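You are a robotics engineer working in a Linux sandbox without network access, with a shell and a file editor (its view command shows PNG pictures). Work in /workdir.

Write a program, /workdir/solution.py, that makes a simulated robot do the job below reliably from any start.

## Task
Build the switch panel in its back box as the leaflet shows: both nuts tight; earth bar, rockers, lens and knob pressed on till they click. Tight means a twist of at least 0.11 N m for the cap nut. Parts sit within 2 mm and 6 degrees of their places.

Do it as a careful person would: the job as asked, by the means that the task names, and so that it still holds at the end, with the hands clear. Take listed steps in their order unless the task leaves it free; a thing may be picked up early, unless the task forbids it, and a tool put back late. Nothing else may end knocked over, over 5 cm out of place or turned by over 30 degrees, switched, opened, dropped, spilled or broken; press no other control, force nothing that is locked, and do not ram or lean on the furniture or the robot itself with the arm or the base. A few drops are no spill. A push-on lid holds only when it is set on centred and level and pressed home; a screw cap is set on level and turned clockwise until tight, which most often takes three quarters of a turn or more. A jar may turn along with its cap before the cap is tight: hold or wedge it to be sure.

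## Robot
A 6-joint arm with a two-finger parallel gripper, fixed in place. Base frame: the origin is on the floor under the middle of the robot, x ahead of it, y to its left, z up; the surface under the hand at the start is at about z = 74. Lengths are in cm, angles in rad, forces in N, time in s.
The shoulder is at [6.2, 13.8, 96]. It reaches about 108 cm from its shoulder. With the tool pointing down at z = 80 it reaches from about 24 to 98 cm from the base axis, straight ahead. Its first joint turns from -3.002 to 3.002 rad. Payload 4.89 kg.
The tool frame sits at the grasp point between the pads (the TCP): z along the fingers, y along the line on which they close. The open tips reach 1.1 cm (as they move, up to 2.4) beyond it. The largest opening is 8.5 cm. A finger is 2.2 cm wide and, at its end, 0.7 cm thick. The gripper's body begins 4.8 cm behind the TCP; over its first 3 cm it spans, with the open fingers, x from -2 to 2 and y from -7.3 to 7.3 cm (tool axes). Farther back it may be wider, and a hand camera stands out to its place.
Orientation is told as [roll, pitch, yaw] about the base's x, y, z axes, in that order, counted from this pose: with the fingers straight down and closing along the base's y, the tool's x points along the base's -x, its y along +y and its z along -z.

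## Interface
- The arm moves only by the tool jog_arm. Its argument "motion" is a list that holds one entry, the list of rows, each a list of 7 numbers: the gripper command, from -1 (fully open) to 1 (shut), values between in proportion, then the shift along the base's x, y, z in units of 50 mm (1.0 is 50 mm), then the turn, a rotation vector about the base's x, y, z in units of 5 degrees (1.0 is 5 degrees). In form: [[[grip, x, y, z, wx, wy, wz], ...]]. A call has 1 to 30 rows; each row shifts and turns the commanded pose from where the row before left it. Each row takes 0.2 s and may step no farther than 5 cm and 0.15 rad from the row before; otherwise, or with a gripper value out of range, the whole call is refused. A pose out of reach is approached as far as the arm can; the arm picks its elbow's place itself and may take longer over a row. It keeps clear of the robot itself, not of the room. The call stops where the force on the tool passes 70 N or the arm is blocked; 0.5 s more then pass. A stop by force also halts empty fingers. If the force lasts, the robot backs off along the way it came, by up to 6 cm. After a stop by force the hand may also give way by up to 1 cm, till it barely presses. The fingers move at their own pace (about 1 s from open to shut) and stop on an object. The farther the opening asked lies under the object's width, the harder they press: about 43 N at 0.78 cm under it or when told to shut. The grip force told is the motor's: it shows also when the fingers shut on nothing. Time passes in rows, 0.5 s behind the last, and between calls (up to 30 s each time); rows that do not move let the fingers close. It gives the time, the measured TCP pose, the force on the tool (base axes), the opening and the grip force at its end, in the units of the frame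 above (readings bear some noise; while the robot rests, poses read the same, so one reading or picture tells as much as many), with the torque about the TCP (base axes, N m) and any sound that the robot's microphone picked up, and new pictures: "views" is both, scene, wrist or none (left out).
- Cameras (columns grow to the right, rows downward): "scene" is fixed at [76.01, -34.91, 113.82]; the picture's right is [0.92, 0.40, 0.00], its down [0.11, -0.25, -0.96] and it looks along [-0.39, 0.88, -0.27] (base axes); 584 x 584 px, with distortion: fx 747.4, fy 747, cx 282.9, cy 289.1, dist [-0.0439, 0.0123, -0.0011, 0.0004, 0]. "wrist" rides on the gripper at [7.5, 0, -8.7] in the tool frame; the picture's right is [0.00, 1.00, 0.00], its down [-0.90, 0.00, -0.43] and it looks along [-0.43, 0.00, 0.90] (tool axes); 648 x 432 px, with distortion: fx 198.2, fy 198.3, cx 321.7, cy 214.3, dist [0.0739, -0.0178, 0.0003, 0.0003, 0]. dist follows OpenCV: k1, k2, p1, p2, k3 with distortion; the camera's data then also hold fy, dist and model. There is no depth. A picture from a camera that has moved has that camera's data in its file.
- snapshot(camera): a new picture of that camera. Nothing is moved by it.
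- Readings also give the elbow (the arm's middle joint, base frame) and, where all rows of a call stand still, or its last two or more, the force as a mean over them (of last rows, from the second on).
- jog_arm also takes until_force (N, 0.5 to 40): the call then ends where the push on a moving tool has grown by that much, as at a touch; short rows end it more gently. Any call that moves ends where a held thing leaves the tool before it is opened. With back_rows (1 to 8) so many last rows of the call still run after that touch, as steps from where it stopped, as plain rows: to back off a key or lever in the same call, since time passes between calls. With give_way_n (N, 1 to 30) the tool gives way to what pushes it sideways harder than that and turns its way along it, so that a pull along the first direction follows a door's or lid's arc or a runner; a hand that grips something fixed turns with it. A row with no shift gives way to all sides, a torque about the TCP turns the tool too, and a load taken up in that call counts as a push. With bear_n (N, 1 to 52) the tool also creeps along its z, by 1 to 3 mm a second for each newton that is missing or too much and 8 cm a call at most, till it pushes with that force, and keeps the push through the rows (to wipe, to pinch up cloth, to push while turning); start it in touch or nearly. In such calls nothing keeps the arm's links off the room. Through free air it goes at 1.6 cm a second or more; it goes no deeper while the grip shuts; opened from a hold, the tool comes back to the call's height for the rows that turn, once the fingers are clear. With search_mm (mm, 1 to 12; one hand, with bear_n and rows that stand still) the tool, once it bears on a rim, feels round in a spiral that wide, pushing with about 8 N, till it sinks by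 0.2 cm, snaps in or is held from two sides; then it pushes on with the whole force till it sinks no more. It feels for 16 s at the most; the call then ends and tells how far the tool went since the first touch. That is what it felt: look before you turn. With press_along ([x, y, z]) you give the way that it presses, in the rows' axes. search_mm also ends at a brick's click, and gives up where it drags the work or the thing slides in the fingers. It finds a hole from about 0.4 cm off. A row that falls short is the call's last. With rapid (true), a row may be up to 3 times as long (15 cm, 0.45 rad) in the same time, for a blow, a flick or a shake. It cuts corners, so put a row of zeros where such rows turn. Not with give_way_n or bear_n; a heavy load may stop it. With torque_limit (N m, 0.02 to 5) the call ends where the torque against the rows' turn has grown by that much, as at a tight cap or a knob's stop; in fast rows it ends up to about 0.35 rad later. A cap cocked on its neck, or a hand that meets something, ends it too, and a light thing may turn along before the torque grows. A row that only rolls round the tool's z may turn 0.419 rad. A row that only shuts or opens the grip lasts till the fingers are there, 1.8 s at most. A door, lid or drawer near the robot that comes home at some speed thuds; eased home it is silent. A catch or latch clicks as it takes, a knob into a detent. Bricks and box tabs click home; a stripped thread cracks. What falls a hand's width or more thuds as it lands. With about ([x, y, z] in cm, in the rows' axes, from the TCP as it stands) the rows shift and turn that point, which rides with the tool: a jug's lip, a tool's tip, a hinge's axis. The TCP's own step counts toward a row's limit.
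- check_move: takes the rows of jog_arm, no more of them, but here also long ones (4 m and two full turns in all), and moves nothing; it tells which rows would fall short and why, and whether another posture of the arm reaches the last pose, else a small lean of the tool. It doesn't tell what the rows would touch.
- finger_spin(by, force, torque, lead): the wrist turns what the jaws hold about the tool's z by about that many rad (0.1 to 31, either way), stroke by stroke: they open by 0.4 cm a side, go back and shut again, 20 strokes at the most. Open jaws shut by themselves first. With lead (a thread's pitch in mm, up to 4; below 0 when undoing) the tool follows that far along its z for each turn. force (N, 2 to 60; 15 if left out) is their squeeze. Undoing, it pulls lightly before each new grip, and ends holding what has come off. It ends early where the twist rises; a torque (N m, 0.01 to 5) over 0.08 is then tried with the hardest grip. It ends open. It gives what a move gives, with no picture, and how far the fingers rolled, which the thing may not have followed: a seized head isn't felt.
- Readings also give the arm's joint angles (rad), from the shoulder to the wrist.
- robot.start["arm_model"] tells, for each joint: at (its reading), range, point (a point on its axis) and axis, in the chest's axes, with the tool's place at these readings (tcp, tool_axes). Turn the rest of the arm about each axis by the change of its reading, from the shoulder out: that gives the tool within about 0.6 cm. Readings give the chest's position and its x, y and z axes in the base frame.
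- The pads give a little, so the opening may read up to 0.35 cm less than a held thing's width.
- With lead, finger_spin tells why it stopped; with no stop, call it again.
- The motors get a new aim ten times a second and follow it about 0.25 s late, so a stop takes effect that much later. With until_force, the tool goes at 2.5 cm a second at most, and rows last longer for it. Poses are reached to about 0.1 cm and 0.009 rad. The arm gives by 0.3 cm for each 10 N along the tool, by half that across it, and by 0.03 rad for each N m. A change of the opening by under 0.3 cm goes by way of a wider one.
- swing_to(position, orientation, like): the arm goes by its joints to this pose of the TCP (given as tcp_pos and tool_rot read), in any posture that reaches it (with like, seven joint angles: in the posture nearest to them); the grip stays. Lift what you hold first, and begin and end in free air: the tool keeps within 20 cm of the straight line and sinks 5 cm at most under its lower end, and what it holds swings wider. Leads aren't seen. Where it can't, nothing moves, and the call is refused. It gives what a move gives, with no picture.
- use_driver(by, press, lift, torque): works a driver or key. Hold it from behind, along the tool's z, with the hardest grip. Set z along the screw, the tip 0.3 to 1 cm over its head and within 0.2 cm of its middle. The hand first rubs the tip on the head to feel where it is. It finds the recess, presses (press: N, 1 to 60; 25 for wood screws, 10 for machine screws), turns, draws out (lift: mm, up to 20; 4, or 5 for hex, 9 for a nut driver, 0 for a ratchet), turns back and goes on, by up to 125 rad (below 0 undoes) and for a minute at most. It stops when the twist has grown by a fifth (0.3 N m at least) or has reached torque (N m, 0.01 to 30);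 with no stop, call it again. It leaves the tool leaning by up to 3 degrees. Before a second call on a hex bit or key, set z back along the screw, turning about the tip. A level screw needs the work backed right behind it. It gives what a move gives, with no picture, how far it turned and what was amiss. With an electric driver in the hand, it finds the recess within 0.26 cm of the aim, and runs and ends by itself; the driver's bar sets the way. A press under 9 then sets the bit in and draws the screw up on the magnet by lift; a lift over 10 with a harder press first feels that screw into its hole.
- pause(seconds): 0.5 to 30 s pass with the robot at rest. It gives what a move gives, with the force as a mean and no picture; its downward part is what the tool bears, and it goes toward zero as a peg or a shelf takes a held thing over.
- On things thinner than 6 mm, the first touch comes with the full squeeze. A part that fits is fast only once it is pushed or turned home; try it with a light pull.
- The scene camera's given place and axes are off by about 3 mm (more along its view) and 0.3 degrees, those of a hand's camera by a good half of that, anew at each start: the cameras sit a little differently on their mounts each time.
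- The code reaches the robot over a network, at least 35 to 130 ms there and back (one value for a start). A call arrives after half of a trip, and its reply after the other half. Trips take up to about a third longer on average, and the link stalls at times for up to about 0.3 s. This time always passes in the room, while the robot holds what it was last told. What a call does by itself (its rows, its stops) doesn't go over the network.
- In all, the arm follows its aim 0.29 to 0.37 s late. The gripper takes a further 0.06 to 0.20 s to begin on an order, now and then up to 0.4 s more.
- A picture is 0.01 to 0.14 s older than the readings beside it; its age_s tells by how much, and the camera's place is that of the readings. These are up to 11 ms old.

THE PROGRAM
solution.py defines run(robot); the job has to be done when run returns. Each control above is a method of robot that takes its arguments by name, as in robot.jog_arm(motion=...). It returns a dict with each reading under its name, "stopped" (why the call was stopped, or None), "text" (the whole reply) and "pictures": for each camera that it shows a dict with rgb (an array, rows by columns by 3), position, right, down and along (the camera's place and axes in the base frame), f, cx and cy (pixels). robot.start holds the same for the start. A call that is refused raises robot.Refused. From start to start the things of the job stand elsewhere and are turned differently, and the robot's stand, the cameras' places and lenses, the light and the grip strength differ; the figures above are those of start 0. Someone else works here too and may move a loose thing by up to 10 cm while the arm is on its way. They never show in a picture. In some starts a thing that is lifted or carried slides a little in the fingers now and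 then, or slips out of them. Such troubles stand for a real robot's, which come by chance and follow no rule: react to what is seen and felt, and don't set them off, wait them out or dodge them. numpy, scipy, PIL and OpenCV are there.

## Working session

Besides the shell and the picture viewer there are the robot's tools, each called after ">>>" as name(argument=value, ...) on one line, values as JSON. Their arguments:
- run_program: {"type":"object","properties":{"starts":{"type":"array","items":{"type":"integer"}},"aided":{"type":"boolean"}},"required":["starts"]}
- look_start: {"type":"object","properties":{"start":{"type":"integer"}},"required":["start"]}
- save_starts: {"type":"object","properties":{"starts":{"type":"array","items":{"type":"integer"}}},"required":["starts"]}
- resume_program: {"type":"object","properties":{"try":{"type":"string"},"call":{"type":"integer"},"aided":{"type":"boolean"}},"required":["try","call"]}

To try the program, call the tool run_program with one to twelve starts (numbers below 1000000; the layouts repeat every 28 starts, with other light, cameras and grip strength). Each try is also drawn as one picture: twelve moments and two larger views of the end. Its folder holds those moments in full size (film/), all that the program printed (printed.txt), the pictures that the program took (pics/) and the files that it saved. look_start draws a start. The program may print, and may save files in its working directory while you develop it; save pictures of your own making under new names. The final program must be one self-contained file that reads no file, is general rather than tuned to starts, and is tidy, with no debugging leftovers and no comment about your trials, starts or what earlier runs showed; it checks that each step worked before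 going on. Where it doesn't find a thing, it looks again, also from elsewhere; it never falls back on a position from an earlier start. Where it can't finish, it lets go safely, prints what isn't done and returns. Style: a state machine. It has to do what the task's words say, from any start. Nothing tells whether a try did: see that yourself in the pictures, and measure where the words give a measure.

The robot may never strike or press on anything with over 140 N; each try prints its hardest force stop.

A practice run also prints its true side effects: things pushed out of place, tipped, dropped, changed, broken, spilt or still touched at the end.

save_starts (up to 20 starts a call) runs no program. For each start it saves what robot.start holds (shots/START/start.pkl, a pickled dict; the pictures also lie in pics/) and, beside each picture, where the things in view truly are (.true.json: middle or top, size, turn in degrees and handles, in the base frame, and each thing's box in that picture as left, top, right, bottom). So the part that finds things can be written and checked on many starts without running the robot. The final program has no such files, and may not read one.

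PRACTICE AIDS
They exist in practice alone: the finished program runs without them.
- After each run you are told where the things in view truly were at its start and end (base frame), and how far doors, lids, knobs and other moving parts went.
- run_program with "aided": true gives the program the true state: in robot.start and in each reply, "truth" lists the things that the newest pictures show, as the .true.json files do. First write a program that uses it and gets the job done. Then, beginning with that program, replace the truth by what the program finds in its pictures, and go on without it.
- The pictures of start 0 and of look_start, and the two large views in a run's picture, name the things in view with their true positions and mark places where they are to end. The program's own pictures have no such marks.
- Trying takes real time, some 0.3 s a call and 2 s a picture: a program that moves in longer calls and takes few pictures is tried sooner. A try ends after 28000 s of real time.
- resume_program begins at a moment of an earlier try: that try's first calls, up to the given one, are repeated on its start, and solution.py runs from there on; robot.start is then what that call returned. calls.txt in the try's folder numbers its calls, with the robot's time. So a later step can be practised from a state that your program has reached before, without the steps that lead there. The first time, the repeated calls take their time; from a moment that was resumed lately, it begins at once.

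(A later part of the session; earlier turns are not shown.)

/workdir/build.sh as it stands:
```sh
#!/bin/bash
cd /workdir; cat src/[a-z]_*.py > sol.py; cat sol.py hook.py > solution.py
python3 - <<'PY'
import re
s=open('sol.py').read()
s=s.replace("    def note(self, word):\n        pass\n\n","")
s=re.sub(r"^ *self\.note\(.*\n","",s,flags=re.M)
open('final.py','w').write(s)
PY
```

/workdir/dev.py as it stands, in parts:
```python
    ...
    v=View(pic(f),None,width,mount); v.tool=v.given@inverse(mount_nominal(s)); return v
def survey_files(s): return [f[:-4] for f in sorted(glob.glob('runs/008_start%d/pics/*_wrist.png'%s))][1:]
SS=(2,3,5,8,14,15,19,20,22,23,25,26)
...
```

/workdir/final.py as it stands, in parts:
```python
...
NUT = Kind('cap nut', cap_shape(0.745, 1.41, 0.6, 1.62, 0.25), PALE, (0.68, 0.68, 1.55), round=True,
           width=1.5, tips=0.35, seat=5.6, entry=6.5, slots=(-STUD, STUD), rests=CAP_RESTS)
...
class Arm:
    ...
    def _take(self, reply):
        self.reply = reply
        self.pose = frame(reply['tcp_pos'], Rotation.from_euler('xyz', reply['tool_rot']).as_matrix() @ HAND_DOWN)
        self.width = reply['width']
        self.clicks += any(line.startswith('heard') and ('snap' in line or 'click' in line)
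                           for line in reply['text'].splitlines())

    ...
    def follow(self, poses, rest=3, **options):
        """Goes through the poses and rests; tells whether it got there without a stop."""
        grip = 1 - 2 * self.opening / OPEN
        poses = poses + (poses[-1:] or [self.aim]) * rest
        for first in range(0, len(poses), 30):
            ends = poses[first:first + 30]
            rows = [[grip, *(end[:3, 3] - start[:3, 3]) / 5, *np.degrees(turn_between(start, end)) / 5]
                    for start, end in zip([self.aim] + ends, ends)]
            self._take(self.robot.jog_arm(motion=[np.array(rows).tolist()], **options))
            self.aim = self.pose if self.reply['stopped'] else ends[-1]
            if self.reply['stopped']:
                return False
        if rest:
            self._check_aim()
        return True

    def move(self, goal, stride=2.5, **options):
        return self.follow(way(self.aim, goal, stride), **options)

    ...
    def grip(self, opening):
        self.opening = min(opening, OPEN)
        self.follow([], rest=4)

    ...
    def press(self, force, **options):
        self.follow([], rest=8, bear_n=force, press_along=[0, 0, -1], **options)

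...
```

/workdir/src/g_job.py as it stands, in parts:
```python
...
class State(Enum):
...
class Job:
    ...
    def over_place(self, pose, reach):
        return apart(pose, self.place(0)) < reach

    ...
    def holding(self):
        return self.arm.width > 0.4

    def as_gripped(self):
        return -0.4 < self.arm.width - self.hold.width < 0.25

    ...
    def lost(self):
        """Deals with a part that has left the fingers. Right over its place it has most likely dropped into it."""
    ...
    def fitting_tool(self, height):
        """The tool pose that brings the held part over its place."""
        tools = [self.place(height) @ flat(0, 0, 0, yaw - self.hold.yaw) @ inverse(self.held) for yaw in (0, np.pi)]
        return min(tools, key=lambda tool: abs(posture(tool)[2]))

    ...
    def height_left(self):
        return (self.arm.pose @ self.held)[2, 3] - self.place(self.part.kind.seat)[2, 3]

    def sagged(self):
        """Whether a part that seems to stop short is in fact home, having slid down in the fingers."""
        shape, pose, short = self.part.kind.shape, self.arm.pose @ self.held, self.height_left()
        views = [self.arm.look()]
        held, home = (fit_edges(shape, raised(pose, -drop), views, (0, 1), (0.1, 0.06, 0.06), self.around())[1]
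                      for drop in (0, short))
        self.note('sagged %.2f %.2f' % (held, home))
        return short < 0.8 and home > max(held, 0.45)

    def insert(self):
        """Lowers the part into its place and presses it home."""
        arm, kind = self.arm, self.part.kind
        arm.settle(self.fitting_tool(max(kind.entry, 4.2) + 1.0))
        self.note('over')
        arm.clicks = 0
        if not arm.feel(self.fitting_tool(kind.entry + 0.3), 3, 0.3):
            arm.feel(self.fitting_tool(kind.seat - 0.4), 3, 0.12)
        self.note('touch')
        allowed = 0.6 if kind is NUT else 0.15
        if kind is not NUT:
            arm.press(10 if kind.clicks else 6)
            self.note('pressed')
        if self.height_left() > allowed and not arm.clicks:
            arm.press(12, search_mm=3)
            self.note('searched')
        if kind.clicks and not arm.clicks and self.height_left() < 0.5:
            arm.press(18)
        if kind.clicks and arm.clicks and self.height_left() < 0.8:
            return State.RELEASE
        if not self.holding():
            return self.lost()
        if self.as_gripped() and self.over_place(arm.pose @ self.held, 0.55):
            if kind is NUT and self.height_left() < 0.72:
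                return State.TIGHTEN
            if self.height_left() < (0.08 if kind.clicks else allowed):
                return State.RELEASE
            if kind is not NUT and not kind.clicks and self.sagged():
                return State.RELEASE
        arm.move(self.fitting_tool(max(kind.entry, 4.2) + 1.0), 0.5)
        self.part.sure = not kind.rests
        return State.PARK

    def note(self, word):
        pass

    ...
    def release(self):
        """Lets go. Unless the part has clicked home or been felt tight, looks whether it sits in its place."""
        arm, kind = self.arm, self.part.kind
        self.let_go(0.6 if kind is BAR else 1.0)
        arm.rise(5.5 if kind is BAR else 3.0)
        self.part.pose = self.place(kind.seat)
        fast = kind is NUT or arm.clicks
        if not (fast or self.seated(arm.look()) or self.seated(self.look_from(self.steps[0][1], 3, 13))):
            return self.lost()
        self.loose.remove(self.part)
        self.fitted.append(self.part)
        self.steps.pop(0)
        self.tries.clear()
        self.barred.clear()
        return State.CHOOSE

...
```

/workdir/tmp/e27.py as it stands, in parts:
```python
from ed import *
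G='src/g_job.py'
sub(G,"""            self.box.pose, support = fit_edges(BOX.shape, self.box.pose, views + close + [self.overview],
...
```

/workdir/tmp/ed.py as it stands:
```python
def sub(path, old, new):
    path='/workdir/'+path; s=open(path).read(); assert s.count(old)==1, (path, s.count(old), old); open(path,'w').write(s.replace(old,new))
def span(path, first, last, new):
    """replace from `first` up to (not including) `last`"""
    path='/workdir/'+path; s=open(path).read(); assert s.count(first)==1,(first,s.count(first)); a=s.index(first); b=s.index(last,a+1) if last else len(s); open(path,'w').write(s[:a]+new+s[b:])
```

```bash
cd /workdir/tmp && cat > e28.py <<'E'
from ed import *
G='src/g_job.py'; A='src/f_arm.py'
sub(A,"""            if self.reply['stopped']:
                return False
""","""            if self.reply['stopped']:
                if rest and 'left the tool' in self.reply['stopped']:
                    self.follow([], rest=0 + 4)
                return False
""".replace("if rest and 'left","if poses[0] is not poses[-1] and 'left").replace("rest=0 + 4","rest=4") if False else """            if self.reply['stopped']:
                if 'left the tool' in self.reply['stopped']:
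                    self._take(self.robot.pause(seconds=1.5))       # the fingers come to rest
                return False
""")
span(G,"""        allowed = 0.6 if kind is NUT else 0.15
""","""        arm.move(self.fitting_tool(max""",'''        if kind is not NUT:
            arm.press(10 if kind.clicks else 6)
            self.note('pressed')
        if not self.home():
            arm.press(12, search_mm=3)
            self.note('searched')
        if kind.clicks and not self.home() and self.height_left() < 0.5:
            arm.press(18)
        if kind.clicks and self.home():
            return State.RELEASE
        if not self.holding():
            return self.lost()
        if not kind.clicks and self.as_gripped() and self.over_place(arm.pose @ self.held, 0.55):
            if kind is NUT and self.height_left() < 0.72:
                return State.TIGHTEN
            if kind is not NUT and (self.home() or self.sagged()):
                return State.RELEASE
''')
sub(G,"""    def sagged(self):""",'''    def home(self):
        """Whether the held part has clicked in, or else gone as deep as it goes; a nut, onto its thread."""
        if self.part.kind.clicks:
            return self.arm.clicks > 0 and self.height_left() < 0.8
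        return self.height_left() < (0.6 if self.part.kind is NUT else 0.15)

    def sagged(self):''')
sub(G,"fast = kind is NUT or arm.clicks","fast = kind is NUT or kind.clicks")
E
python3 e28.py && cd .. && ./build.sh && sed -n '/def follow/,/def move/p' src/f_arm.py && sed -n '/    def home/,/def note/p' src/g_job.py; awk 'length>120' final.py; grep -v "^ *$" runs/025_start219/printed.txt | sed -n '/\[771\]/,/\[805\]/p' | cut -c1-150
```

```text
    def follow(self, poses, rest=3, **options):
        """Goes through the poses and rests; tells whether it got there without a stop."""
        grip = 1 - 2 * self.opening / OPEN
        poses = poses + (poses[-1:] or [self.aim]) * rest
        for first in range(0, len(poses), 30):
            ends = poses[first:first + 30]
            rows = [[grip, *(end[:3, 3] - start[:3, 3]) / 5, *np.degrees(turn_between(start, end)) / 5]
                    for start, end in zip([self.aim] + ends, ends)]
            self._take(self.robot.jog_arm(motion=[np.array(rows).tolist()], **options))
            self.aim = self.pose if self.reply['stopped'] else ends[-1]
            if self.reply['stopped']:
                if 'left the tool' in self.reply['stopped']:
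                    self._take(self.robot.pause(seconds=1.5))       # the fingers come to rest
                return False
        if rest:
            self._check_aim()
        return True

    def move(self, goal, stride=2.5, **options):
    def home(self):
        """Whether the held part has clicked in, or else gone as deep as it goes; a nut, onto its thread."""
        if self.part.kind.clicks:
            return self.arm.clicks > 0 and self.height_left() < 0.8
        return self.height_left() < (0.6 if self.part.kind is NUT else 0.15)

    def sagged(self):
        """Whether a part that seems to stop short is in fact home, having slid down in the fingers."""
        shape, pose, short = self.part.kind.shape, self.arm.pose @ self.held, self.height_left()
        views = [self.arm.look()]
        held, home = (fit_edges(shape, raised(pose, -drop), views, (0, 1), (0.1, 0.06, 0.06), self.around())[1]
                      for drop in (0, short))
        self.note('sagged %.2f %.2f' % (held, home))
        return short < 0.8 and home > max(held, 0.45)

    def insert(self):
        """Lowers the part into its place and presses it home."""
        arm, kind = self.arm, self.part.kind
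        arm.settle(self.fitting_tool(max(kind.entry, 4.2) + 1.0))
        self.note('over')
        arm.clicks = 0
        if not arm.feel(self.fitting_tool(kind.entry + 0.3), 3, 0.3):
            arm.feel(self.fitting_tool(kind.seat - 0.4), 3, 0.12)
        self.note('touch')
        if kind is not NUT:
            arm.press(10 if kind.clicks else 6)
            self.note('pressed')
        if not self.home():
            arm.press(12, search_mm=3)
            self.note('searched')
        if kind.clicks and not self.home() and self.height_left() < 0.5:
            arm.press(18)
        if kind.clicks and self.home():
            return State.RELEASE
        if not self.holding():
            return self.lost()
        if not kind.clicks and self.as_gripped() and self.over_place(arm.pose @ self.held, 0.55):
            if kind is NUT and self.height_left() < 0.72:
                return State.TIGHTEN
            if kind is not NUT and (self.home() or self.sagged()):
                return State.RELEASE
        arm.move(self.fitting_tool(max(kind.entry, 4.2) + 1.0), 0.5)
        self.part.sure = not kind.rests
        return State.PARK

    def note(self, word):
[771] t2021 rocker @[  0.2 -10.8] fit 5.0
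   held -0.11 0.43 left 1.37 off [-0.03 -0.01] F[0.4, 0.5, -1.5]
   over left 1.37 off [-0.03 -0.01] F[0.4, 0.5, -1.5]
   touch left 0.37 off [-0.02  0.06] F[0.5, 0.0, 0.8]
   pressed left 0.33 off [-0.06  0.1 ] F[0.4, 0.6, 10.2]
   searched left 0.34 off [-0.37 -0.04] F[0.1, -4.7, 10.1]
  [789] insert -> PARK
   examined 0 0.73 moved 0.4 | true tilt 0 at [-4.  -8.9  0.7] d 0.4
[805] t2111 rocker @[-4.1 -8.9] fit 5.0
```

```bash
cd /workdir/tmp && cat > e29.py <<'E'
from ed import *
G='src/g_job.py'; A='src/f_arm.py'
sub(A,"self._take(self.robot.pause(seconds=1.5))       # the fingers come to rest","self.grip(self.opening)     # the width tells nothing until the fingers are at rest")
sub(G,"return self.arm.clicks > 0 and self.height_left() < 0.8","return self.arm.clicks > 0")
sub(G,"""        self.note('touch')
""","""        self.note('touch')
        if not (self.holding() or arm.clicks):
            return self.lost()
""")
E
python3 e29.py && cd .. && ./build.sh && awk 'length>120' final.py; cat src/a_head.py
```

```text
"""Builds the switch panel in its back box, part by part, as the leaflet shows.

Lengths are in cm, angles in rad, forces in N. Poses are 4 x 4 matrices in the base frame.
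A part's own frame has its origin in the middle of its underside and z up.
"""
import re
from collections import Counter
from copy import copy
from dataclasses import dataclass, replace
from enum import Enum, auto
from functools import lru_cache
from itertools import product

import cv2
import numpy as np
from scipy import ndimage
from scipy.spatial.transform import Rotation

TABLE = 74.0
UP = np.array([0.0, 0.0, 1.0])


# ---------------------------------------------------------------- geometry

def turn(vector):
    return Rotation.from_rotvec(vector).as_matrix()


def turn_between(start, end):
    return Rotation.from_matrix(end[:3, :3] @ start[:3, :3].T).as_rotvec()


def frame(position=(0, 0, 0), rotation=np.eye(3)):
    pose = np.eye(4)
    pose[:3, :3], pose[:3, 3] = rotation, position
    return pose


def flat(x, y, z=0.0, yaw=0.0):
    return frame((x, y, z), turn(UP * yaw))


def raised(pose, height):
    return flat(0, 0, height) @ pose


def inverse(pose):
    return frame(-pose[:3, :3].T @ pose[:3, 3], pose[:3, :3].T)


def apply(pose, points):
    return np.asarray(points, float) @ pose[:3, :3].T + pose[:3, 3]


def nudge(step):
    """The pose of a small shift (first three numbers) and turn (last three)."""
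    return frame(step[:3], turn(step[3:6]))


def heading(pose):
    """The turn about the vertical, told by the y axis, about which tools and parts are tilted."""
    return np.arctan2(-pose[0, 1], pose[1, 1])


def apart(one, other):
    return np.linalg.norm(one[:2, 3] - other[:2, 3])


def wrap(angle, period=2 * np.pi):
    return (angle + period / 2) % period - period / 2


def block(half_x, half_y, low, high, x=0.0, y=0.0):
    return [[x - half_x, y - half_y, low], [x + half_x, y + half_y, high]]


def corners(low, high):
    return np.array(list(product(*zip(low, high))))


def crosses(blocks, points, eye, margin=0.0):
    """Which of the sight lines from the points to the eye pass through a block."""
    way = eye - points
    way = np.where(abs(way) < 1e-9, 1e-9, way)
    hit = np.zeros(len(points), bool)
    for low, high in np.asarray(blocks, float).reshape(-1, 2, 3):
        a, b = (low - margin - points) / way, (high + margin - points) / way
        hit |= np.minimum(a, b).max(1).clip(0) < np.maximum(a, b).min(1).clip(None, 1)
    return hit


# ---------------------------------------------------------------- the hand

OPEN = 8.5
HAND_DOWN = np.diag([-1.0, 1.0, -1.0])
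# A finger from its tip up: half width, thickness, and from where to where.
FINGER = ((1.1, 0.8, 0.0, 0.5), (1.1, 1.45, 0.5, 3.0), (1.95, 2.2, 3.0, 3.9), (1.95, 3.2, 3.9, 11.0))


def tool_pose(position, yaw, tilt=0.0):
    """Fingers down, closing along the turned y; a tilt swings them toward the turned x."""
    return frame(position, turn(UP * yaw) @ turn([0, -tilt, 0]) @ HAND_DOWN)


def tip_length(width):
    """How far the finger tips reach beyond the TCP at an opening."""
    return np.sqrt(5.75 ** 2 - (min(width, OPEN) / 2 - 0.57) ** 2) - 3.3


def finger_blocks(width):
    """The fingers and their links as blocks in the tool frame."""
    tip, half = tip_length(width), min(width, OPEN) / 2
    slices = [(wide, half + thick, tip - back, tip - front) for wide, thick, front, back in FINGER]
    swing = 0.7 - np.arcsin((half - 0.57) / 5.75)
    knuckle = np.array([3.8 + 3.18 * np.cos(swing - 0.13), 3.18 * np.sin(swing - 0.13) - 8.35])
    link = np.linspace((half + 3.2, tip - 4.7), knuckle + (0, 0.4), 5)
    slices += [(1.2, max(near[0], far[0]), min(far[1], knuckle[1]) - 0.8, near[1]) for near, far in zip(link, link[1:])]
    return [block(2.0, 3.8, -9.0, -4.8)] + [block(wide, (out - half) / 2, back, front, y=side * (out + half) / 2)
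                                            for side, (wide, out, back, front) in product((-1, 1), slices)]


BODY_BLOCKS = [block(3.8, 3.8, -30.5, -7.8),              # palm and wrist
               block(3.2, 1.6, -12.5, -7.9, x=6.7),       # camera
               block(1.6, 2.0, -11.7, -7.5, x=-5.1)]      # cable box


def skin(blocks, spacing):
    """Points spread over the faces of blocks."""
    points = []
    for low, high in np.array(blocks):
        lines = [np.linspace(a, b, 1 + int(np.ceil((b - a) / spacing))) for a, b in zip(low, high)]
        grid = np.stack(np.meshgrid(*lines), -1).reshape(-1, 3)
        points.append(grid[(np.isclose(grid, low) | np.isclose(grid, high)).any(1)])
    return np.vstack(points)


@lru_cache(maxsize=None)
def hand_points(*widths):
    """Points on the hand, in the tool frame, with the fingers at each of these openings."""
    return np.vstack([skin(BODY_BLOCKS, 1.5)] + [skin(finger_blocks(width), 0.6) for width in set(widths)])


SHOULDER = np.array([6.1, 0.0, 96.0])
WRIST_POINTS = skin([block(8.0, 4.0, -4.0, 4.0, x=-7.5)], 2.0)


def wrist_frame(tool):
    """The pose of the link behind the hand: its x points to the hand, its y along the axes of the arm's big joints."""
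    wrist = tool[:3, 3] - 24.2 * tool[:3, 2]
    x, y = (wrist - SHOULDER)[:2]
    first = np.arctan2(y, x) - np.arcsin(13.35 / max(np.hypot(x, y), 13.4))
    side = np.array([-np.sin(first), np.cos(first), 0.0])
    link = np.cross(tool[:3, 2], side)
    link /= np.linalg.norm(link)
    return frame(wrist, np.c_[link, side, np.cross(link, side)])


def posture(tool):
    """How far the arm is stretched at a tool pose, and the angles of its first and last joints."""
    wrist = wrist_frame(tool)
    link, side = wrist[:3, :2].T
    return (np.linalg.norm(apply(wrist, (-10, -13.35, 0)) - SHOULDER), np.arctan2(-side[0], side[1]),
            np.arctan2(link @ tool[:3, 1], -link @ tool[:3, 0]))


def with_wrist(tool, points):
    """Points of the tool frame and points on the link behind the hand, in the base frame."""
    return np.vstack([apply(tool, points), apply(wrist_frame(tool), WRIST_POINTS)])


def reachable(tool, spare=0.0):
    stretch, _, last = posture(tool)
    return 22 < stretch < 81.1 - spare and abs(last) < 3.0 - 0.1 * spare


def way(start, goal, stride=2.5):
    """Tool poses along a straight line, turning the way round that the last joint allows."""
    (_, first, last), (_, first_then, last_then) = posture(start), posture(goal)
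    yaw = wrap(heading(goal) - heading(start))
    yaw += 2 * np.pi * np.round((first_then - first - last_then + last - yaw) / (2 * np.pi))
    lean = Rotation.from_matrix(start[:3, :3].T @ turn(-UP * yaw) @ goal[:3, :3]).as_rotvec()
    shift = goal[:3, 3] - start[:3, 3]
    count = int(max(np.linalg.norm(shift) / stride, (abs(yaw) + np.linalg.norm(lean)) / 0.14)) + 1
    return [frame(start[:3, 3] + share * shift, turn(UP * yaw * share) @ start[:3, :3] @ turn(lean * share))
            for share in np.arange(1, count + 1) / count]
```

```bash
cd /workdir && cp final.py solution.py && python3 -m pyflakes solution.py 2>/dev/null; python3 -c "import solution; print('ok')"; grep -n "note\|truth\|open(" solution.py; md5sum solution.py
```

```text
ok
7ac935b1e421dd37317697dcbeaf8c1b  solution.py
```

>>> run_program(starts=[224,225,226,227,228,229,230,231,232,233,234,235])

```text
start 224: the program ran to its end; ended at 1591 s after 563 calls; force stops 0; side effects: none; picture: runs/026_start224/film.png
truly, at the start (base frame, cm): module grid middle [31.2, 56.4, 74.4], turned -48.0 degrees; lamp module middle [21.1, 73.5, 76.1], turned 133.0 degrees; switch module middle [14.1, 67.8, 75.7], turned -123.0 degrees; switch module middle [16.5, 79.2, 75.7], turned -48.0 degrees; switch module middle [26.0, 51.3, 75.7], turned 67.0 degrees; dimmer module middle [30.4, 96.9, 76.2], turned -171.0 degrees; outlet module middle [25.4, 80.5, 75.7], turned -34.0 degrees; cover plate middle [45.8, 72.8, 74.4], turned -42.0 degrees; earth bar middle [66.7, 46.8, 74.7], turned -99.0 degrees; cap nut middle [59.4, 41.1, 74.8], turned 54.0 degrees; cap nut middle [49.1, 51.7, 74.8], turned 91.0 degrees; rocker middle [41.7, 38.5, 74.7], turned 76.0 degrees; rocker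 middle [55.9, 46.6, 74.7], turned -49.0 degrees; rocker middle [43.8, 45.2, 74.7], turned -1.0 degrees; lamp lens middle [54.6, 56.1, 74.6], turned 163.0 degrees; dimmer knob middle [64.3, 53.3, 74.7], turned 70.0 degrees
truly, at the end (base frame, cm): module grid middle [39.3, 64.7, 78.4], turned -45.0 degrees; lamp module middle [34.7, 69.3, 78.8], turned 135.0 degrees; switch module middle [40.3, 63.8, 78.4], turned -45.0 degrees; switch module middle [36.6, 67.5, 78.4], turned -45.0 degrees; switch module middle [38.4, 65.7, 78.4], turned 135.0 degrees; dimmer module middle [42.0, 62.0, 78.9], turned 135.0 degrees; outlet module middle [43.9, 60.1, 78.4], turned -45.0 degrees; cover plate middle [39.3, 64.8, 79.2], turned -45.0 degrees; cap nut middle [46.1, 58.0, 80.4], turned -41.0 degrees; cap nut middle [32.5, 71.5, 80.4], turned -93.0 degrees; rocker middle [38.4, 65.7, 80.4], turned 135.0 degrees; rocker middle [40.3, 63.8, 80.4], turned 135.0 degrees; rocker middle [36.6, 67.5, 80.4], turned 135.0 degrees; lamp lens middle [34.7, 69.3, 80.8], turned -92.0 degrees; dimmer knob middle [42.0, 62.0, 80.9], turned 174.0 degrees; back box middle [39.3, 64.7, 77.4], turned -45.0 degrees
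The switch slipped out of the fingers.
The dimmer slipped out of the fingers.
The panel is built.

start 225: the program ran to its end; ended at 1416 s after 426 calls; force stops 0; side effects: none; picture: runs/026_start225/film.png
truly, at the start (base frame, cm): module grid middle [28.1, 50.2, 74.4], turned -63.0 degrees; lamp module middle [8.0, 64.8, 76.1], turned 73.0 degrees; switch module middle [26.9, 86.6, 75.7], turned -93.0 degrees; switch module middle [10.0, 79.3, 75.7], turned 141.0 degrees; switch module middle [5.2, 72.3, 75.7], turned -96.0 degrees; dimmer module middle [18.8, 75.4, 76.2], turned -44.0 degrees; outlet module middle [19.4, 67.8, 75.7], turned -38.0 degrees; cover plate middle [37.6, 72.5, 74.4], turned -38.0 degrees; earth bar middle [53.7, 42.8, 74.7], turned -112.0 degrees; cap nut middle [41.7, 33.4, 74.8], turned 122.0 degrees; cap nut middle [57.1, 37.2, 74.8], turned 107.0 degrees; rocker middle [45.4, 36.8, 74.7], turned 60.0 degrees; rocker middle [52.2, 51.0, 74.7], turned 65.0 degrees; rocker middle [47.4, 48.3, 74.7], turned -77.0 degrees; lamp lens middle [60.4, 50.3, 74.6], turned 75.0 degrees; dimmer knob middle [48.3, 58.7, 74.7], turned -119.0 degrees
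truly, at the end (base frame, cm): module grid middle [35.7, 61.2, 78.4], turned -45.0 degrees; lamp module middle [31.1, 65.8, 78.8], turned 135.0 degrees; switch module middle [32.9, 64.0, 78.4], turned -45.0 degrees; switch module middle [36.6, 60.3, 78.4], turned 135.0 degrees; switch module middle [34.8, 62.1, 78.4], turned -45.0 degrees; dimmer module middle [38.4, 58.5, 78.9], turned -45.0 degrees; outlet module middle [40.2, 56.6, 78.4], turned -45.0 degrees; cover plate middle [35.7, 61.2, 79.2], turned -45.0 degrees; cap nut middle [28.9, 68.0, 80.4], turned -155.0 degrees; cap nut middle [42.4, 54.4, 80.4], turned 13.0 degrees; rocker middle [36.6, 60.3, 80.4], turned 135.0 degrees; rocker middle [32.9, 64.0, 80.4], turned 135.0 degrees; rocker middle [34.8, 62.1, 80.4], turned -45.0 degrees; lamp lens middle [31.1, 65.8, 80.8], turned -180.0 degrees; dimmer knob middle [38.4, 58.5, 80.9], turned -30.0 degrees; back box middle [35.7, 61.2, 77.4], turned -45.0 degrees
The panel is built.

start 226: the program ran to its end; ended at 1227 s after 396 calls; force stops 0; side effects: none; picture: runs/026_start226/film.png
truly, at the start (base frame, cm): module grid middle [39.5, 47.2, 74.4], turned 143.0 degrees; lamp module middle [23.2, 64.9, 76.1], turned 121.0 degrees; switch module middle [24.2, 57.2, 75.7], turned 2.0 degrees; switch module middle [26.1, 49.9, 75.7], turned 51.0 degrees; switch module middle [37.2, 71.9, 75.7], turned 84.0 degrees; dimmer module middle [31.3, 60.2, 76.2], turned -40.0 degrees; outlet module middle [25.5, 75.7, 75.7], turned -71.0 degrees; cover plate middle [53.9, 65.2, 74.4], turned -46.0 degrees; earth bar middle [68.0, 35.6, 74.7], turned 20.0 degrees; cap nut middle [58.7, 40.7, 74.8], turned 121.0 degrees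; cap nut middle [62.6, 45.2, 74.8], turned 26.0 degrees; rocker middle [69.8, 44.2, 74.7], turned -46.0 degrees; rocker middle [52.4, 39.0, 74.7], turned -148.0 degrees; rocker middle [52.1, 31.8, 74.7], turned -168.0 degrees; lamp lens middle [77.2, 40.5, 74.6], turned -49.0 degrees; dimmer knob middle [76.6, 46.1, 74.7], turned -84.0 degrees
truly, at the end (base frame, cm): module grid middle [46.3, 57.6, 78.4], turned 135.0 degrees; lamp module middle [41.7, 62.1, 78.8], turned 135.0 degrees; switch module middle [45.4, 58.6, 78.4], turned 135.0 degrees; switch module middle [47.3, 56.6, 78.4], turned -45.0 degrees; switch module middle [43.6, 60.4, 78.4], turned 135.0 degrees; dimmer module middle [49.1, 54.8, 78.9], turned 135.0 degrees; outlet module middle [50.9, 53.0, 78.4], turned 135.0 degrees; cover plate middle [46.4, 57.5, 79.2], turned -45.0 degrees; cap nut middle [39.6, 64.4, 80.4], turned -145.0 degrees; cap nut middle [53.1, 50.8, 80.4], turned -67.0 degrees; rocker middle [43.6, 60.4, 80.4], turned 135.0 degrees; rocker middle [45.4, 58.6, 80.4], turned -45.0 degrees; rocker middle [47.3, 56.6, 80.4], turned 135.0 degrees; lamp lens middle [41.7, 62.1, 80.8], turned 71.0 degrees; dimmer knob middle [49.1, 54.8, 80.9], turned -173.0 degrees; back box middle [46.3, 57.6, 77.4], turned -45.0 degrees
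The panel is built.

start 227: the program ran to its end; ended at 1256 s after 416 calls; force stops 0; side effects: none; picture: runs/026_start227/film.png
truly, at the start (base frame, cm): module grid middle [14.4, 62.0, 74.4], turned -57.0 degrees; lamp module middle [29.6, 81.7, 76.1], turned -27.0 degrees; switch module middle [20.1, 73.1, 75.7], turned 147.0 degrees; switch module middle [11.7, 91.5, 75.7], turned -125.0 degrees; switch module middle [20.2, 81.8, 75.7], turned 107.0 degrees; dimmer module middle [6.0, 78.1, 76.2], turned -20.0 degrees; outlet module middle [10.7, 82.9, 75.7], turned -165.0 degrees; cover plate middle [42.5, 68.7, 74.4], turned -41.0 degrees; earth bar middle [52.4, 53.5, 74.7], turned 17.0 degrees; cap nut middle [28.3, 61.2, 74.8], turned 32.0 degrees; cap nut middle [61.9, 43.7, 74.8], turned 6.0 degrees; rocker middle [45.7, 32.3, 74.7], turned 24.0 degrees; rocker middle [53.9, 45.5, 74.7], turned -147.0 degrees; rocker middle [33.1, 51.2, 74.7], turned 161.0 degrees; lamp lens middle [49.1, 40.7, 74.6], turned -165.0 degrees; dimmer knob middle [55.9, 31.4, 74.7], turned 174.0 degrees
truly, at the end (base frame, cm): module grid middle [35.7, 61.2, 78.4], turned -45.0 degrees; lamp module middle [31.2, 65.8, 78.8], turned -45.0 degrees; switch module middle [34.8, 62.1, 78.4], turned 135.0 degrees; switch module middle [36.6, 60.2, 78.4], turned -46.0 degrees; switch module middle [33.0, 64.0, 78.4], turned 135.0 degrees; dimmer module middle [38.5, 58.4, 78.9], turned -45.0 degrees; outlet module middle [40.3, 56.5, 78.4], turned -45.0 degrees; cover plate middle [35.7, 61.1, 79.2], turned -45.0 degrees; cap nut middle [42.5, 54.4, 80.4], turned -89.0 degrees; cap nut middle [29.0, 68.0, 80.4], turned -133.0 degrees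; rocker middle [33.0, 64.0, 80.4], turned 135.0 degrees; rocker middle [34.8, 62.1, 80.4], turned -45.0 degrees; rocker middle [36.6, 60.2, 80.4], turned -45.0 degrees; lamp lens middle [31.2, 65.8, 80.8], turned -60.0 degrees; dimmer knob middle [38.5, 58.4, 80.9], turned -66.0 degrees; back box middle [35.7, 61.2, 77.4], turned -45.0 degrees
The earth bar slipped out of the fingers.
The panel is built.

start 228: the program ran to its end; ended at 1675 s after 610 calls; force stops 0; side effects: none; picture: runs/026_start228/film.png
truly, at the start (base frame, cm): module grid middle [33.8, 48.3, 74.4], turned -49.0 degrees; lamp module middle [26.0, 86.5, 76.1], turned -83.0 degrees; switch module middle [35.0, 77.2, 75.7], turned -84.0 degrees; switch module middle [21.3, 57.3, 75.7], turned -144.0 degrees; switch module middle [14.1, 67.1, 75.7], turned 26.0 degrees; dimmer module middle [12.9, 78.8, 76.2], turned 2.0 degrees; outlet module middle [5.3, 75.3, 75.7], turned 63.0 degrees; cover plate middle [45.5, 65.7, 74.4], turned -47.0 degrees; earth bar middle [56.6, 51.5, 74.7], turned 145.0 degrees; cap nut middle [49.2, 47.4, 74.8], turned -57.0 degrees; cap nut middle [36.2, 35.7, 74.8], turned -170.0 degrees; rocker middle [21.7, 49.9, 74.7], turned 76.0 degrees; rocker middle [60.0, 38.4, 74.7], turned -162.0 degrees; rocker middle [70.2, 43.1, 74.7], turned 81.0 degrees; lamp lens middle [47.9, 52.4, 74.6], turned 124.0 degrees; dimmer knob middle [67.5, 60.5, 74.7], turned -129.0 degrees
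truly, at the end (base frame, cm): module grid middle [35.8, 61.2, 78.4], turned -45.0 degrees; lamp module middle [31.2, 65.8, 78.8], turned -45.0 degrees; switch module middle [33.1, 64.0, 78.4], turned -45.0 degrees; switch module middle [36.7, 60.3, 78.4], turned -45.0 degrees; switch module middle [34.9, 62.1, 78.4], turned 135.0 degrees; dimmer module middle [38.6, 58.4, 78.9], turned 136.0 degrees; outlet module middle [40.4, 56.6, 78.4], turned 135.0 degrees; cover plate middle [35.8, 61.2, 79.2], turned -45.0 degrees; cap nut middle [29.0, 67.9, 80.4], turned 0.0 degrees; cap nut middle [43.1, 55.2, 80.3], turned -46.0 degrees; rocker middle [21.7, 49.9, 74.7], turned 76.0 degrees; rocker middle [60.0, 38.4, 74.7], turned -162.0 degrees; rocker middle [70.2, 43.1, 74.7], turned 81.0 degrees; lamp lens middle [47.9, 52.4, 74.6], turned 124.0 degrees; dimmer knob middle [67.5, 60.5, 74.7], turned -129.0 degrees; back box middle [35.8, 61.1, 77.4], turned -45.0 degrees
The switch slipped out of the fingers.
The outlet slipped out of the fingers.
The cap nut slipped out of the fingers.
Not fitted: cap nut, rocker, rocker, rocker, knob, lens.

start 229: the program ran to its end; ended at 1184 s after 390 calls; force stops 0; side effects: none; picture: runs/026_start229/film.png
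truly, at the start (base frame, cm): module grid middle [42.6, 54.4, 74.4], turned -45.0 degrees; lamp module middle [23.2, 78.7, 76.1], turned 178.0 degrees; switch module middle [27.6, 72.5, 75.7], turned 37.0 degrees; switch module middle [39.8, 95.7, 75.7], turned -30.0 degrees; switch module middle [45.1, 77.9, 75.7], turned 74.0 degrees; dimmer module middle [41.3, 86.1, 76.2], turned -21.0 degrees; outlet module middle [30.7, 64.9, 75.7], turned 140.0 degrees; cover plate middle [57.7, 67.9, 74.4], turned -40.0 degrees; earth bar middle [67.8, 46.3, 74.7], turned 158.0 degrees; cap nut middle [40.8, 44.5, 74.8], turned 14.0 degrees; cap nut middle [59.8, 41.2, 74.8], turned 66.0 degrees; rocker middle [69.7, 30.6, 74.7], turned -19.0 degrees; rocker middle [66.4, 37.8, 74.7], turned 137.0 degrees; rocker middle [83.4, 47.3, 74.7], turned -142.0 degrees; lamp lens middle [62.9, 52.0, 74.6], turned -141.0 degrees; dimmer knob middle [50.4, 35.5, 74.7], turned 38.0 degrees
truly, at the end (base frame, cm): module grid middle [49.9, 61.2, 78.4], turned -45.0 degrees; lamp module middle [45.3, 65.8, 78.8], turned -45.0 degrees; switch module middle [49.0, 62.1, 78.4], turned 135.0 degrees; switch module middle [50.9, 60.3, 78.4], turned 135.0 degrees; switch module middle [47.1, 63.9, 78.4], turned 135.0 degrees; dimmer module middle [52.7, 58.4, 78.9], turned -45.0 degrees; outlet module middle [54.5, 56.6, 78.4], turned -45.0 degrees; cover plate middle [49.9, 61.2, 79.2], turned -45.0 degrees; cap nut middle [43.1, 68.0, 80.4], turned 85.0 degrees; cap nut middle [56.7, 54.4, 80.4], turned -40.0 degrees; rocker middle [50.9, 60.3, 80.4], turned -45.0 degrees; rocker middle [47.1, 63.9, 80.4], turned -45.0 degrees; rocker middle [49.0, 62.1, 80.4], turned -45.0 degrees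; lamp lens middle [45.3, 65.8, 80.8], turned 25.0 degrees; dimmer knob middle [52.7, 58.4, 80.9], turned -34.0 degrees; back box middle [49.9, 61.2, 77.4], turned -45.0 degrees
The panel is built.

start 230: the program ran to its end; ended at 1190 s after 408 calls; force stops 0; side effects: none; picture: runs/026_start230/film.png
truly, at the start (base frame, cm): module grid middle [41.7, 60.1, 74.4], turned -44.0 degrees; lamp module middle [28.3, 86.5, 76.1], turned 130.0 degrees; switch module middle [32.3, 74.1, 75.7], turned 69.0 degrees; switch module middle [33.2, 58.9, 75.7], turned -28.0 degrees; switch module middle [26.0, 79.5, 75.7], turned -128.0 degrees; dimmer module middle [19.7, 85.4, 76.2], turned 167.0 degrees; outlet module middle [30.9, 94.5, 75.7], turned -84.0 degrees; cover plate middle [54.7, 77.6, 74.4], turned -46.0 degrees; earth bar middle [83.9, 53.7, 74.7], turned 64.0 degrees; cap nut middle [63.0, 42.0, 74.8], turned 17.0 degrees; cap nut middle [60.8, 55.8, 74.8], turned -111.0 degrees; rocker middle [71.4, 58.6, 74.7], turned -99.0 degrees; rocker middle [55.7, 50.5, 74.7], turned 127.0 degrees; rocker middle [52.9, 45.9, 74.7], turned -114.0 degrees; lamp lens middle [75.1, 50.4, 74.6], turned -73.0 degrees; dimmer knob middle [65.8, 37.5, 74.7], turned 55.0 degrees
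truly, at the end (base frame, cm): module grid middle [49.9, 68.2, 78.4], turned -45.0 degrees; lamp module middle [45.3, 72.8, 78.8], turned 135.0 degrees; switch module middle [50.7, 67.3, 78.4], turned 135.0 degrees; switch module middle [48.9, 69.1, 78.4], turned 135.0 degrees; switch module middle [47.1, 71.0, 78.4], turned -45.0 degrees; dimmer module middle [52.6, 65.4, 78.9], turned -45.0 degrees; outlet module middle [54.4, 63.6, 78.4], turned 135.0 degrees; cover plate middle [49.9, 68.1, 79.2], turned -45.0 degrees; cap nut middle [43.1, 75.0, 80.4], turned 86.0 degrees; cap nut middle [56.6, 61.4, 80.4], turned -180.0 degrees; rocker middle [47.1, 71.0, 80.4], turned -45.0 degrees; rocker middle [50.7, 67.3, 80.4], turned -45.0 degrees; rocker middle [48.9, 69.1, 80.4], turned -45.0 degrees; lamp lens middle [45.3, 72.8, 80.8], turned 32.0 degrees; dimmer knob middle [52.6, 65.4, 80.9], turned 175.0 degrees; back box middle [49.9, 68.2, 77.4], turned -45.0 degrees
The panel is built.

start 231: the program ran to its end; ended at 1425 s after 497 calls; force stops 0; side effects: none; picture: runs/026_start231/film.png
truly, at the start (base frame, cm): module grid middle [45.0, 56.9, 74.4], turned -42.0 degrees; lamp module middle [45.6, 83.1, 76.1], turned -75.0 degrees; switch module middle [34.2, 75.0, 75.7], turned 157.0 degrees; switch module middle [39.1, 89.8, 75.7], turned -52.0 degrees; switch module middle [25.0, 73.8, 75.7], turned -59.0 degrees; dimmer module middle [29.0, 79.0, 76.2], turned -16.0 degrees; outlet module middle [32.3, 67.5, 75.7], turned -53.0 degrees; cover plate middle [60.3, 71.5, 74.4], turned -46.0 degrees; earth bar middle [77.1, 41.6, 74.7], turned -150.0 degrees; cap nut middle [72.2, 43.6, 74.8], turned 177.0 degrees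; cap nut middle [55.1, 42.7, 74.8], turned -61.0 degrees; rocker middle [71.9, 52.5, 74.7], turned 171.0 degrees; rocker middle [70.0, 36.5, 74.7], turned -121.0 degrees; rocker middle [65.7, 49.5, 74.7], turned 76.0 degrees; lamp lens middle [33.8, 56.3, 74.6], turned -81.0 degrees; dimmer knob middle [46.6, 46.3, 74.7], turned 127.0 degrees
truly, at the end (base frame, cm): module grid middle [53.4, 64.7, 78.4], turned -45.0 degrees; lamp module middle [48.9, 69.4, 78.8], turned -45.0 degrees; switch module middle [52.5, 65.7, 78.4], turned -45.0 degrees; switch module middle [54.3, 63.8, 78.4], turned 135.0 degrees; switch module middle [50.7, 67.5, 78.4], turned -45.0 degrees; dimmer module middle [56.2, 62.0, 78.9], turned -45.0 degrees; outlet module middle [58.0, 60.2, 78.4], turned 135.0 degrees; cover plate middle [53.4, 64.8, 79.2], turned 135.0 degrees; cap nut middle [60.2, 58.0, 80.4], turned 82.0 degrees; cap nut middle [46.6, 71.5, 80.4], turned 31.0 degrees; rocker middle [50.7, 67.5, 80.4], turned -45.0 degrees; rocker middle [54.3, 63.8, 80.4], turned 135.0 degrees; rocker middle [52.5, 65.7, 80.4], turned 135.0 degrees; lamp lens middle [48.9, 69.4, 80.8], turned 8.0 degrees; dimmer knob middle [56.2, 62.0, 80.9], turned 53.0 degrees; back box middle [53.4, 64.7, 77.4], turned -45.0 degrees
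The panel is built.

start 232: the program ran to its end; ended at 1785 s after 636 calls; force stops 0; side effects: none; picture: runs/026_start232/film.png
truly, at the start (base frame, cm): module grid middle [42.0, 47.1, 74.4], turned -58.0 degrees; lamp module middle [16.6, 65.9, 76.1], turned -49.0 degrees; switch module middle [31.7, 95.8, 75.7], turned -79.0 degrees; switch module middle [24.7, 73.4, 75.7], turned -33.0 degrees; switch module middle [29.9, 59.1, 75.7], turned 52.0 degrees; dimmer module middle [36.6, 80.8, 76.2], turned -169.0 degrees; outlet module middle [32.0, 87.6, 75.7], turned -127.0 degrees; cover plate middle [49.8, 68.0, 74.4], turned -50.0 degrees; earth bar middle [62.1, 50.3, 74.7], turned 101.0 degrees; cap nut middle [62.0, 60.1, 74.8], turned -175.0 degrees; cap nut middle [67.8, 35.8, 74.8], turned 138.0 degrees; rocker middle [75.7, 42.8, 74.7], turned 139.0 degrees; rocker middle [48.9, 31.4, 74.7], turned 40.0 degrees; rocker middle [63.8, 42.2, 74.7], turned 85.0 degrees; lamp lens middle [54.2, 37.3, 74.6], turned -109.0 degrees; dimmer knob middle [62.2, 31.9, 74.7], turned -122.0 degrees
truly, at the end (base frame, cm): module grid middle [42.8, 61.2, 78.4], turned -45.0 degrees; lamp module middle [38.2, 65.8, 78.8], turned -45.0 degrees; switch module middle [43.8, 60.3, 78.4], turned -45.0 degrees; switch module middle [41.9, 62.1, 78.4], turned -45.0 degrees; switch module middle [40.1, 64.0, 78.4], turned 135.0 degrees; dimmer module middle [45.6, 58.4, 78.9], turned 135.0 degrees; outlet module middle [47.4, 56.6, 78.4], turned 135.0 degrees; cover plate middle [42.8, 61.2, 79.2], turned -45.0 degrees; cap nut middle [36.0, 68.0, 80.4], turned -102.0 degrees; cap nut middle [49.6, 54.4, 80.4], turned 59.0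 degrees; rocker middle [41.9, 62.1, 80.4], turned -45.0 degrees; rocker middle [43.8, 60.3, 80.4], turned 135.0 degrees; rocker middle [40.1, 64.0, 80.4], turned 135.0 degrees; lamp lens middle [38.2, 65.8, 80.8], turned -4.0 degrees; dimmer knob middle [45.6, 58.4, 80.9], turned -2.0 degrees; back box middle [42.8, 61.2, 77.4], turned -45.0 degrees
The switch slipped out of the fingers.
The outlet slipped out of the fingers.
The lamp slipped out of the fingers.
The panel is built.

start 233: the program ran to its end; ended at 1110 s after 366 calls; force stops 0; side effects: none; picture: runs/026_start233/film.png
truly, at the start (base frame, cm): module grid middle [40.2, 57.1, 74.4], turned -48.0 degrees; lamp module middle [24.1, 73.6, 76.1], turned 75.0 degrees; switch module middle [39.9, 82.1, 75.7], turned -84.0 degrees; switch module middle [29.9, 83.8, 75.7], turned -162.0 degrees; switch module middle [38.1, 93.3, 75.7], turned -100.0 degrees; dimmer module middle [13.9, 75.1, 76.2], turned -1.0 degrees; outlet module middle [26.6, 59.1, 75.7], turned 42.0 degrees; cover plate middle [53.4, 72.5, 74.4], turned -48.0 degrees; earth bar middle [57.9, 48.8, 74.7], turned -22.0 degrees; cap nut middle [77.6, 49.7, 74.8], turned 167.0 degrees; cap nut middle [34.7, 49.6, 74.8], turned -177.0 degrees; rocker middle [69.0, 53.6, 74.7], turned -154.0 degrees; rocker middle [64.3, 51.0, 74.7], turned -50.0 degrees; rocker middle [65.0, 44.5, 74.7], turned 173.0 degrees; lamp lens middle [61.4, 38.8, 74.6], turned 32.0 degrees; dimmer knob middle [60.0, 54.5, 74.7], turned 15.0 degrees
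truly, at the end (base frame, cm): module grid middle [46.4, 64.8, 78.4], turned -45.0 degrees; lamp module middle [41.8, 69.3, 78.8], turned 135.0 degrees; switch module middle [43.6, 67.5, 78.4], turned -45.0 degrees; switch module middle [45.5, 65.6, 78.4], turned -45.0 degrees; switch module middle [47.2, 63.8, 78.4], turned -45.0 degrees; dimmer module middle [49.1, 62.0, 78.9], turned -45.0 degrees; outlet module middle [50.9, 60.1, 78.4], turned -45.0 degrees; cover plate middle [46.4, 64.7, 79.2], turned -45.0 degrees; cap nut middle [39.5, 71.5, 80.4], turned -107.0 degrees; cap nut middle [53.1, 57.9, 80.4], turned 77.0 degrees; rocker middle [45.5, 65.6, 80.4], turned -45.0 degrees; rocker middle [43.6, 67.5, 80.4], turned 135.0 degrees; rocker middle [47.2, 63.8, 80.4], turned -45.0 degrees; lamp lens middle [41.8, 69.3, 80.8], turned 137.0 degrees; dimmer knob middle [49.1, 62.0, 80.9], turned -30.0 degrees; back box middle [46.3, 64.7, 77.4], turned -45.0 degrees
The panel is built.

start 234: the program ran to its end; ended at 1121 s after 381 calls; force stops 0; side effects: none; picture: runs/026_start234/film.png
truly, at the start (base frame, cm): module grid middle [18.7, 61.4, 74.4], turned 135.0 degrees; lamp module middle [10.9, 96.3, 76.1], turned -78.0 degrees; switch module middle [3.0, 71.0, 75.7], turned -145.0 degrees; switch module middle [11.9, 87.2, 75.7], turned 106.0 degrees; switch module middle [12.3, 76.9, 75.7], turned -152.0 degrees; dimmer module middle [27.2, 86.9, 76.2], turned 87.0 degrees; outlet module middle [-1.1, 83.3, 75.7], turned 49.0 degrees; cover plate middle [36.7, 75.4, 74.4], turned -45.0 degrees; earth bar middle [42.5, 36.7, 74.7], turned 163.0 degrees; cap nut middle [24.6, 64.3, 74.8], turned -3.0 degrees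; cap nut middle [54.9, 53.7, 74.8], turned 51.0 degrees; rocker middle [32.5, 48.6, 74.7], turned -21.0 degrees; rocker middle [50.1, 57.2, 74.7], turned -29.0 degrees; rocker middle [50.4, 50.1, 74.7], turned -77.0 degrees; lamp lens middle [19.4, 51.4, 74.6], turned -28.0 degrees; dimmer knob middle [36.1, 52.2, 74.7], turned -154.0 degrees
truly, at the end (base frame, cm): module grid middle [28.7, 68.3, 78.4], turned 135.0 degrees; lamp module middle [24.1, 72.9, 78.8], turned -45.0 degrees; switch module middle [27.7, 69.2, 78.4], turned -45.0 degrees; switch module middle [25.9, 71.1, 78.4], turned 135.0 degrees; switch module middle [29.7, 67.3, 78.4], turned -45.0 degrees; dimmer module middle [31.4, 65.5, 78.9], turned 135.0 degrees; outlet module middle [33.2, 63.7, 78.4], turned 135.0 degrees; cover plate middle [28.7, 68.3, 79.2], turned -45.0 degrees; cap nut middle [21.9, 75.1, 80.4], turned 65.0 degrees; cap nut middle [35.4, 61.5, 80.4], turned 121.0 degrees; rocker middle [27.7, 69.2, 80.4], turned 135.0 degrees; rocker middle [25.9, 71.1, 80.4], turned 135.0 degrees; rocker middle [29.7, 67.3, 80.4], turned -45.0 degrees; lamp lens middle [24.1, 72.9, 80.8], turned 47.0 degrees; dimmer knob middle [31.4, 65.5, 80.9], turned -79.0 degrees; back box middle [28.6, 68.3, 77.4], turned -45.0 degrees
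The panel is built.

start 235: the program ran to its end; ended at 1124 s after 375 calls; force stops 0; side effects: none; picture: runs/026_start235/film.png
truly, at the start (base frame, cm): module grid middle [30.6, 55.6, 74.4], turned 131.0 degrees; lamp module middle [17.7, 71.1, 76.1], turned 175.0 degrees; switch module middle [3.4, 81.4, 75.7], turned -8.0 degrees; switch module middle [26.4, 95.6, 75.7], turned -11.0 degrees; switch module middle [18.3, 79.9, 75.7], turned -2.0 degrees; dimmer module middle [20.3, 89.1, 76.2], turned 75.0 degrees; outlet module middle [12.0, 77.5, 75.7], turned 35.0 degrees; cover plate middle [39.9, 77.4, 74.4], turned -40.0 degrees; earth bar middle [68.6, 51.6, 74.7], turned 157.0 degrees; cap nut middle [44.3, 53.1, 74.8], turned -163.0 degrees; cap nut middle [61.1, 52.9, 74.8], turned 107.0 degrees; rocker middle [58.9, 41.5, 74.7], turned 150.0 degrees; rocker middle [49.6, 46.3, 74.7], turned 165.0 degrees; rocker middle [53.2, 34.8, 74.7], turned -152.0 degrees; lamp lens middle [63.3, 49.7, 74.6], turned 124.0 degrees; dimmer knob middle [51.4, 62.7, 74.7], turned 148.0 degrees
truly, at the end (base frame, cm): module grid middle [35.8, 68.2, 78.4], turned 135.0 degrees; lamp module middle [31.3, 72.8, 78.8], turned -45.0 degrees; switch module middle [33.1, 71.0, 78.4], turned -45.0 degrees; switch module middle [36.8, 67.3, 78.4], turned 135.0 degrees; switch module middle [34.9, 69.1, 78.4], turned 135.0 degrees; dimmer module middle [38.6, 65.5, 78.9], turned 135.0 degrees; outlet module middle [40.4, 63.6, 78.4], turned 135.0 degrees; cover plate middle [35.8, 68.2, 79.2], turned -45.0 degrees; cap nut middle [29.0, 75.0, 80.4], turned -122.0 degrees; cap nut middle [42.6, 61.5, 80.4], turned -104.0 degrees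; rocker middle [36.8, 67.3, 80.4], turned -45.0 degrees; rocker middle [34.9, 69.1, 80.4], turned -45.0 degrees; rocker middle [33.1, 71.0, 80.4], turned -45.0 degrees; lamp lens middle [31.3, 72.8, 80.8], turned -130.0 degrees; dimmer knob middle [38.6, 65.5, 80.9], turned -122.0 degrees; back box middle [35.8, 68.2, 77.4], turned -45.0 degrees
The panel is built.
```

```bash
cd /workdir && cp solution.py safe_026.py && cp -r src src_v22 && cat runs/026_start228/printed.txt | head; ls runs/026_start228/pics | grep png | sed 's/_wrist.png//' | sort -n | tail -62 | tr '\n' ' '
```

```text
The switch slipped out of the fingers.
The outlet slipped out of the fingers.
The cap nut slipped out of the fingers.
Not fitted: cap nut, rocker, rocker, rocker, knob, lens.
489 492 495 498 502 505 508 511 514 517 521 524 527 528 531 534 537 538 542 545 548 552 556 559 562 563 566 569 572 575 578 581 585 588 591 592 595 598 601 602 605 608 611 612 616 620 623 626 630 633 636 637 640 643 646 647 650 654 657 660 663 666 
```

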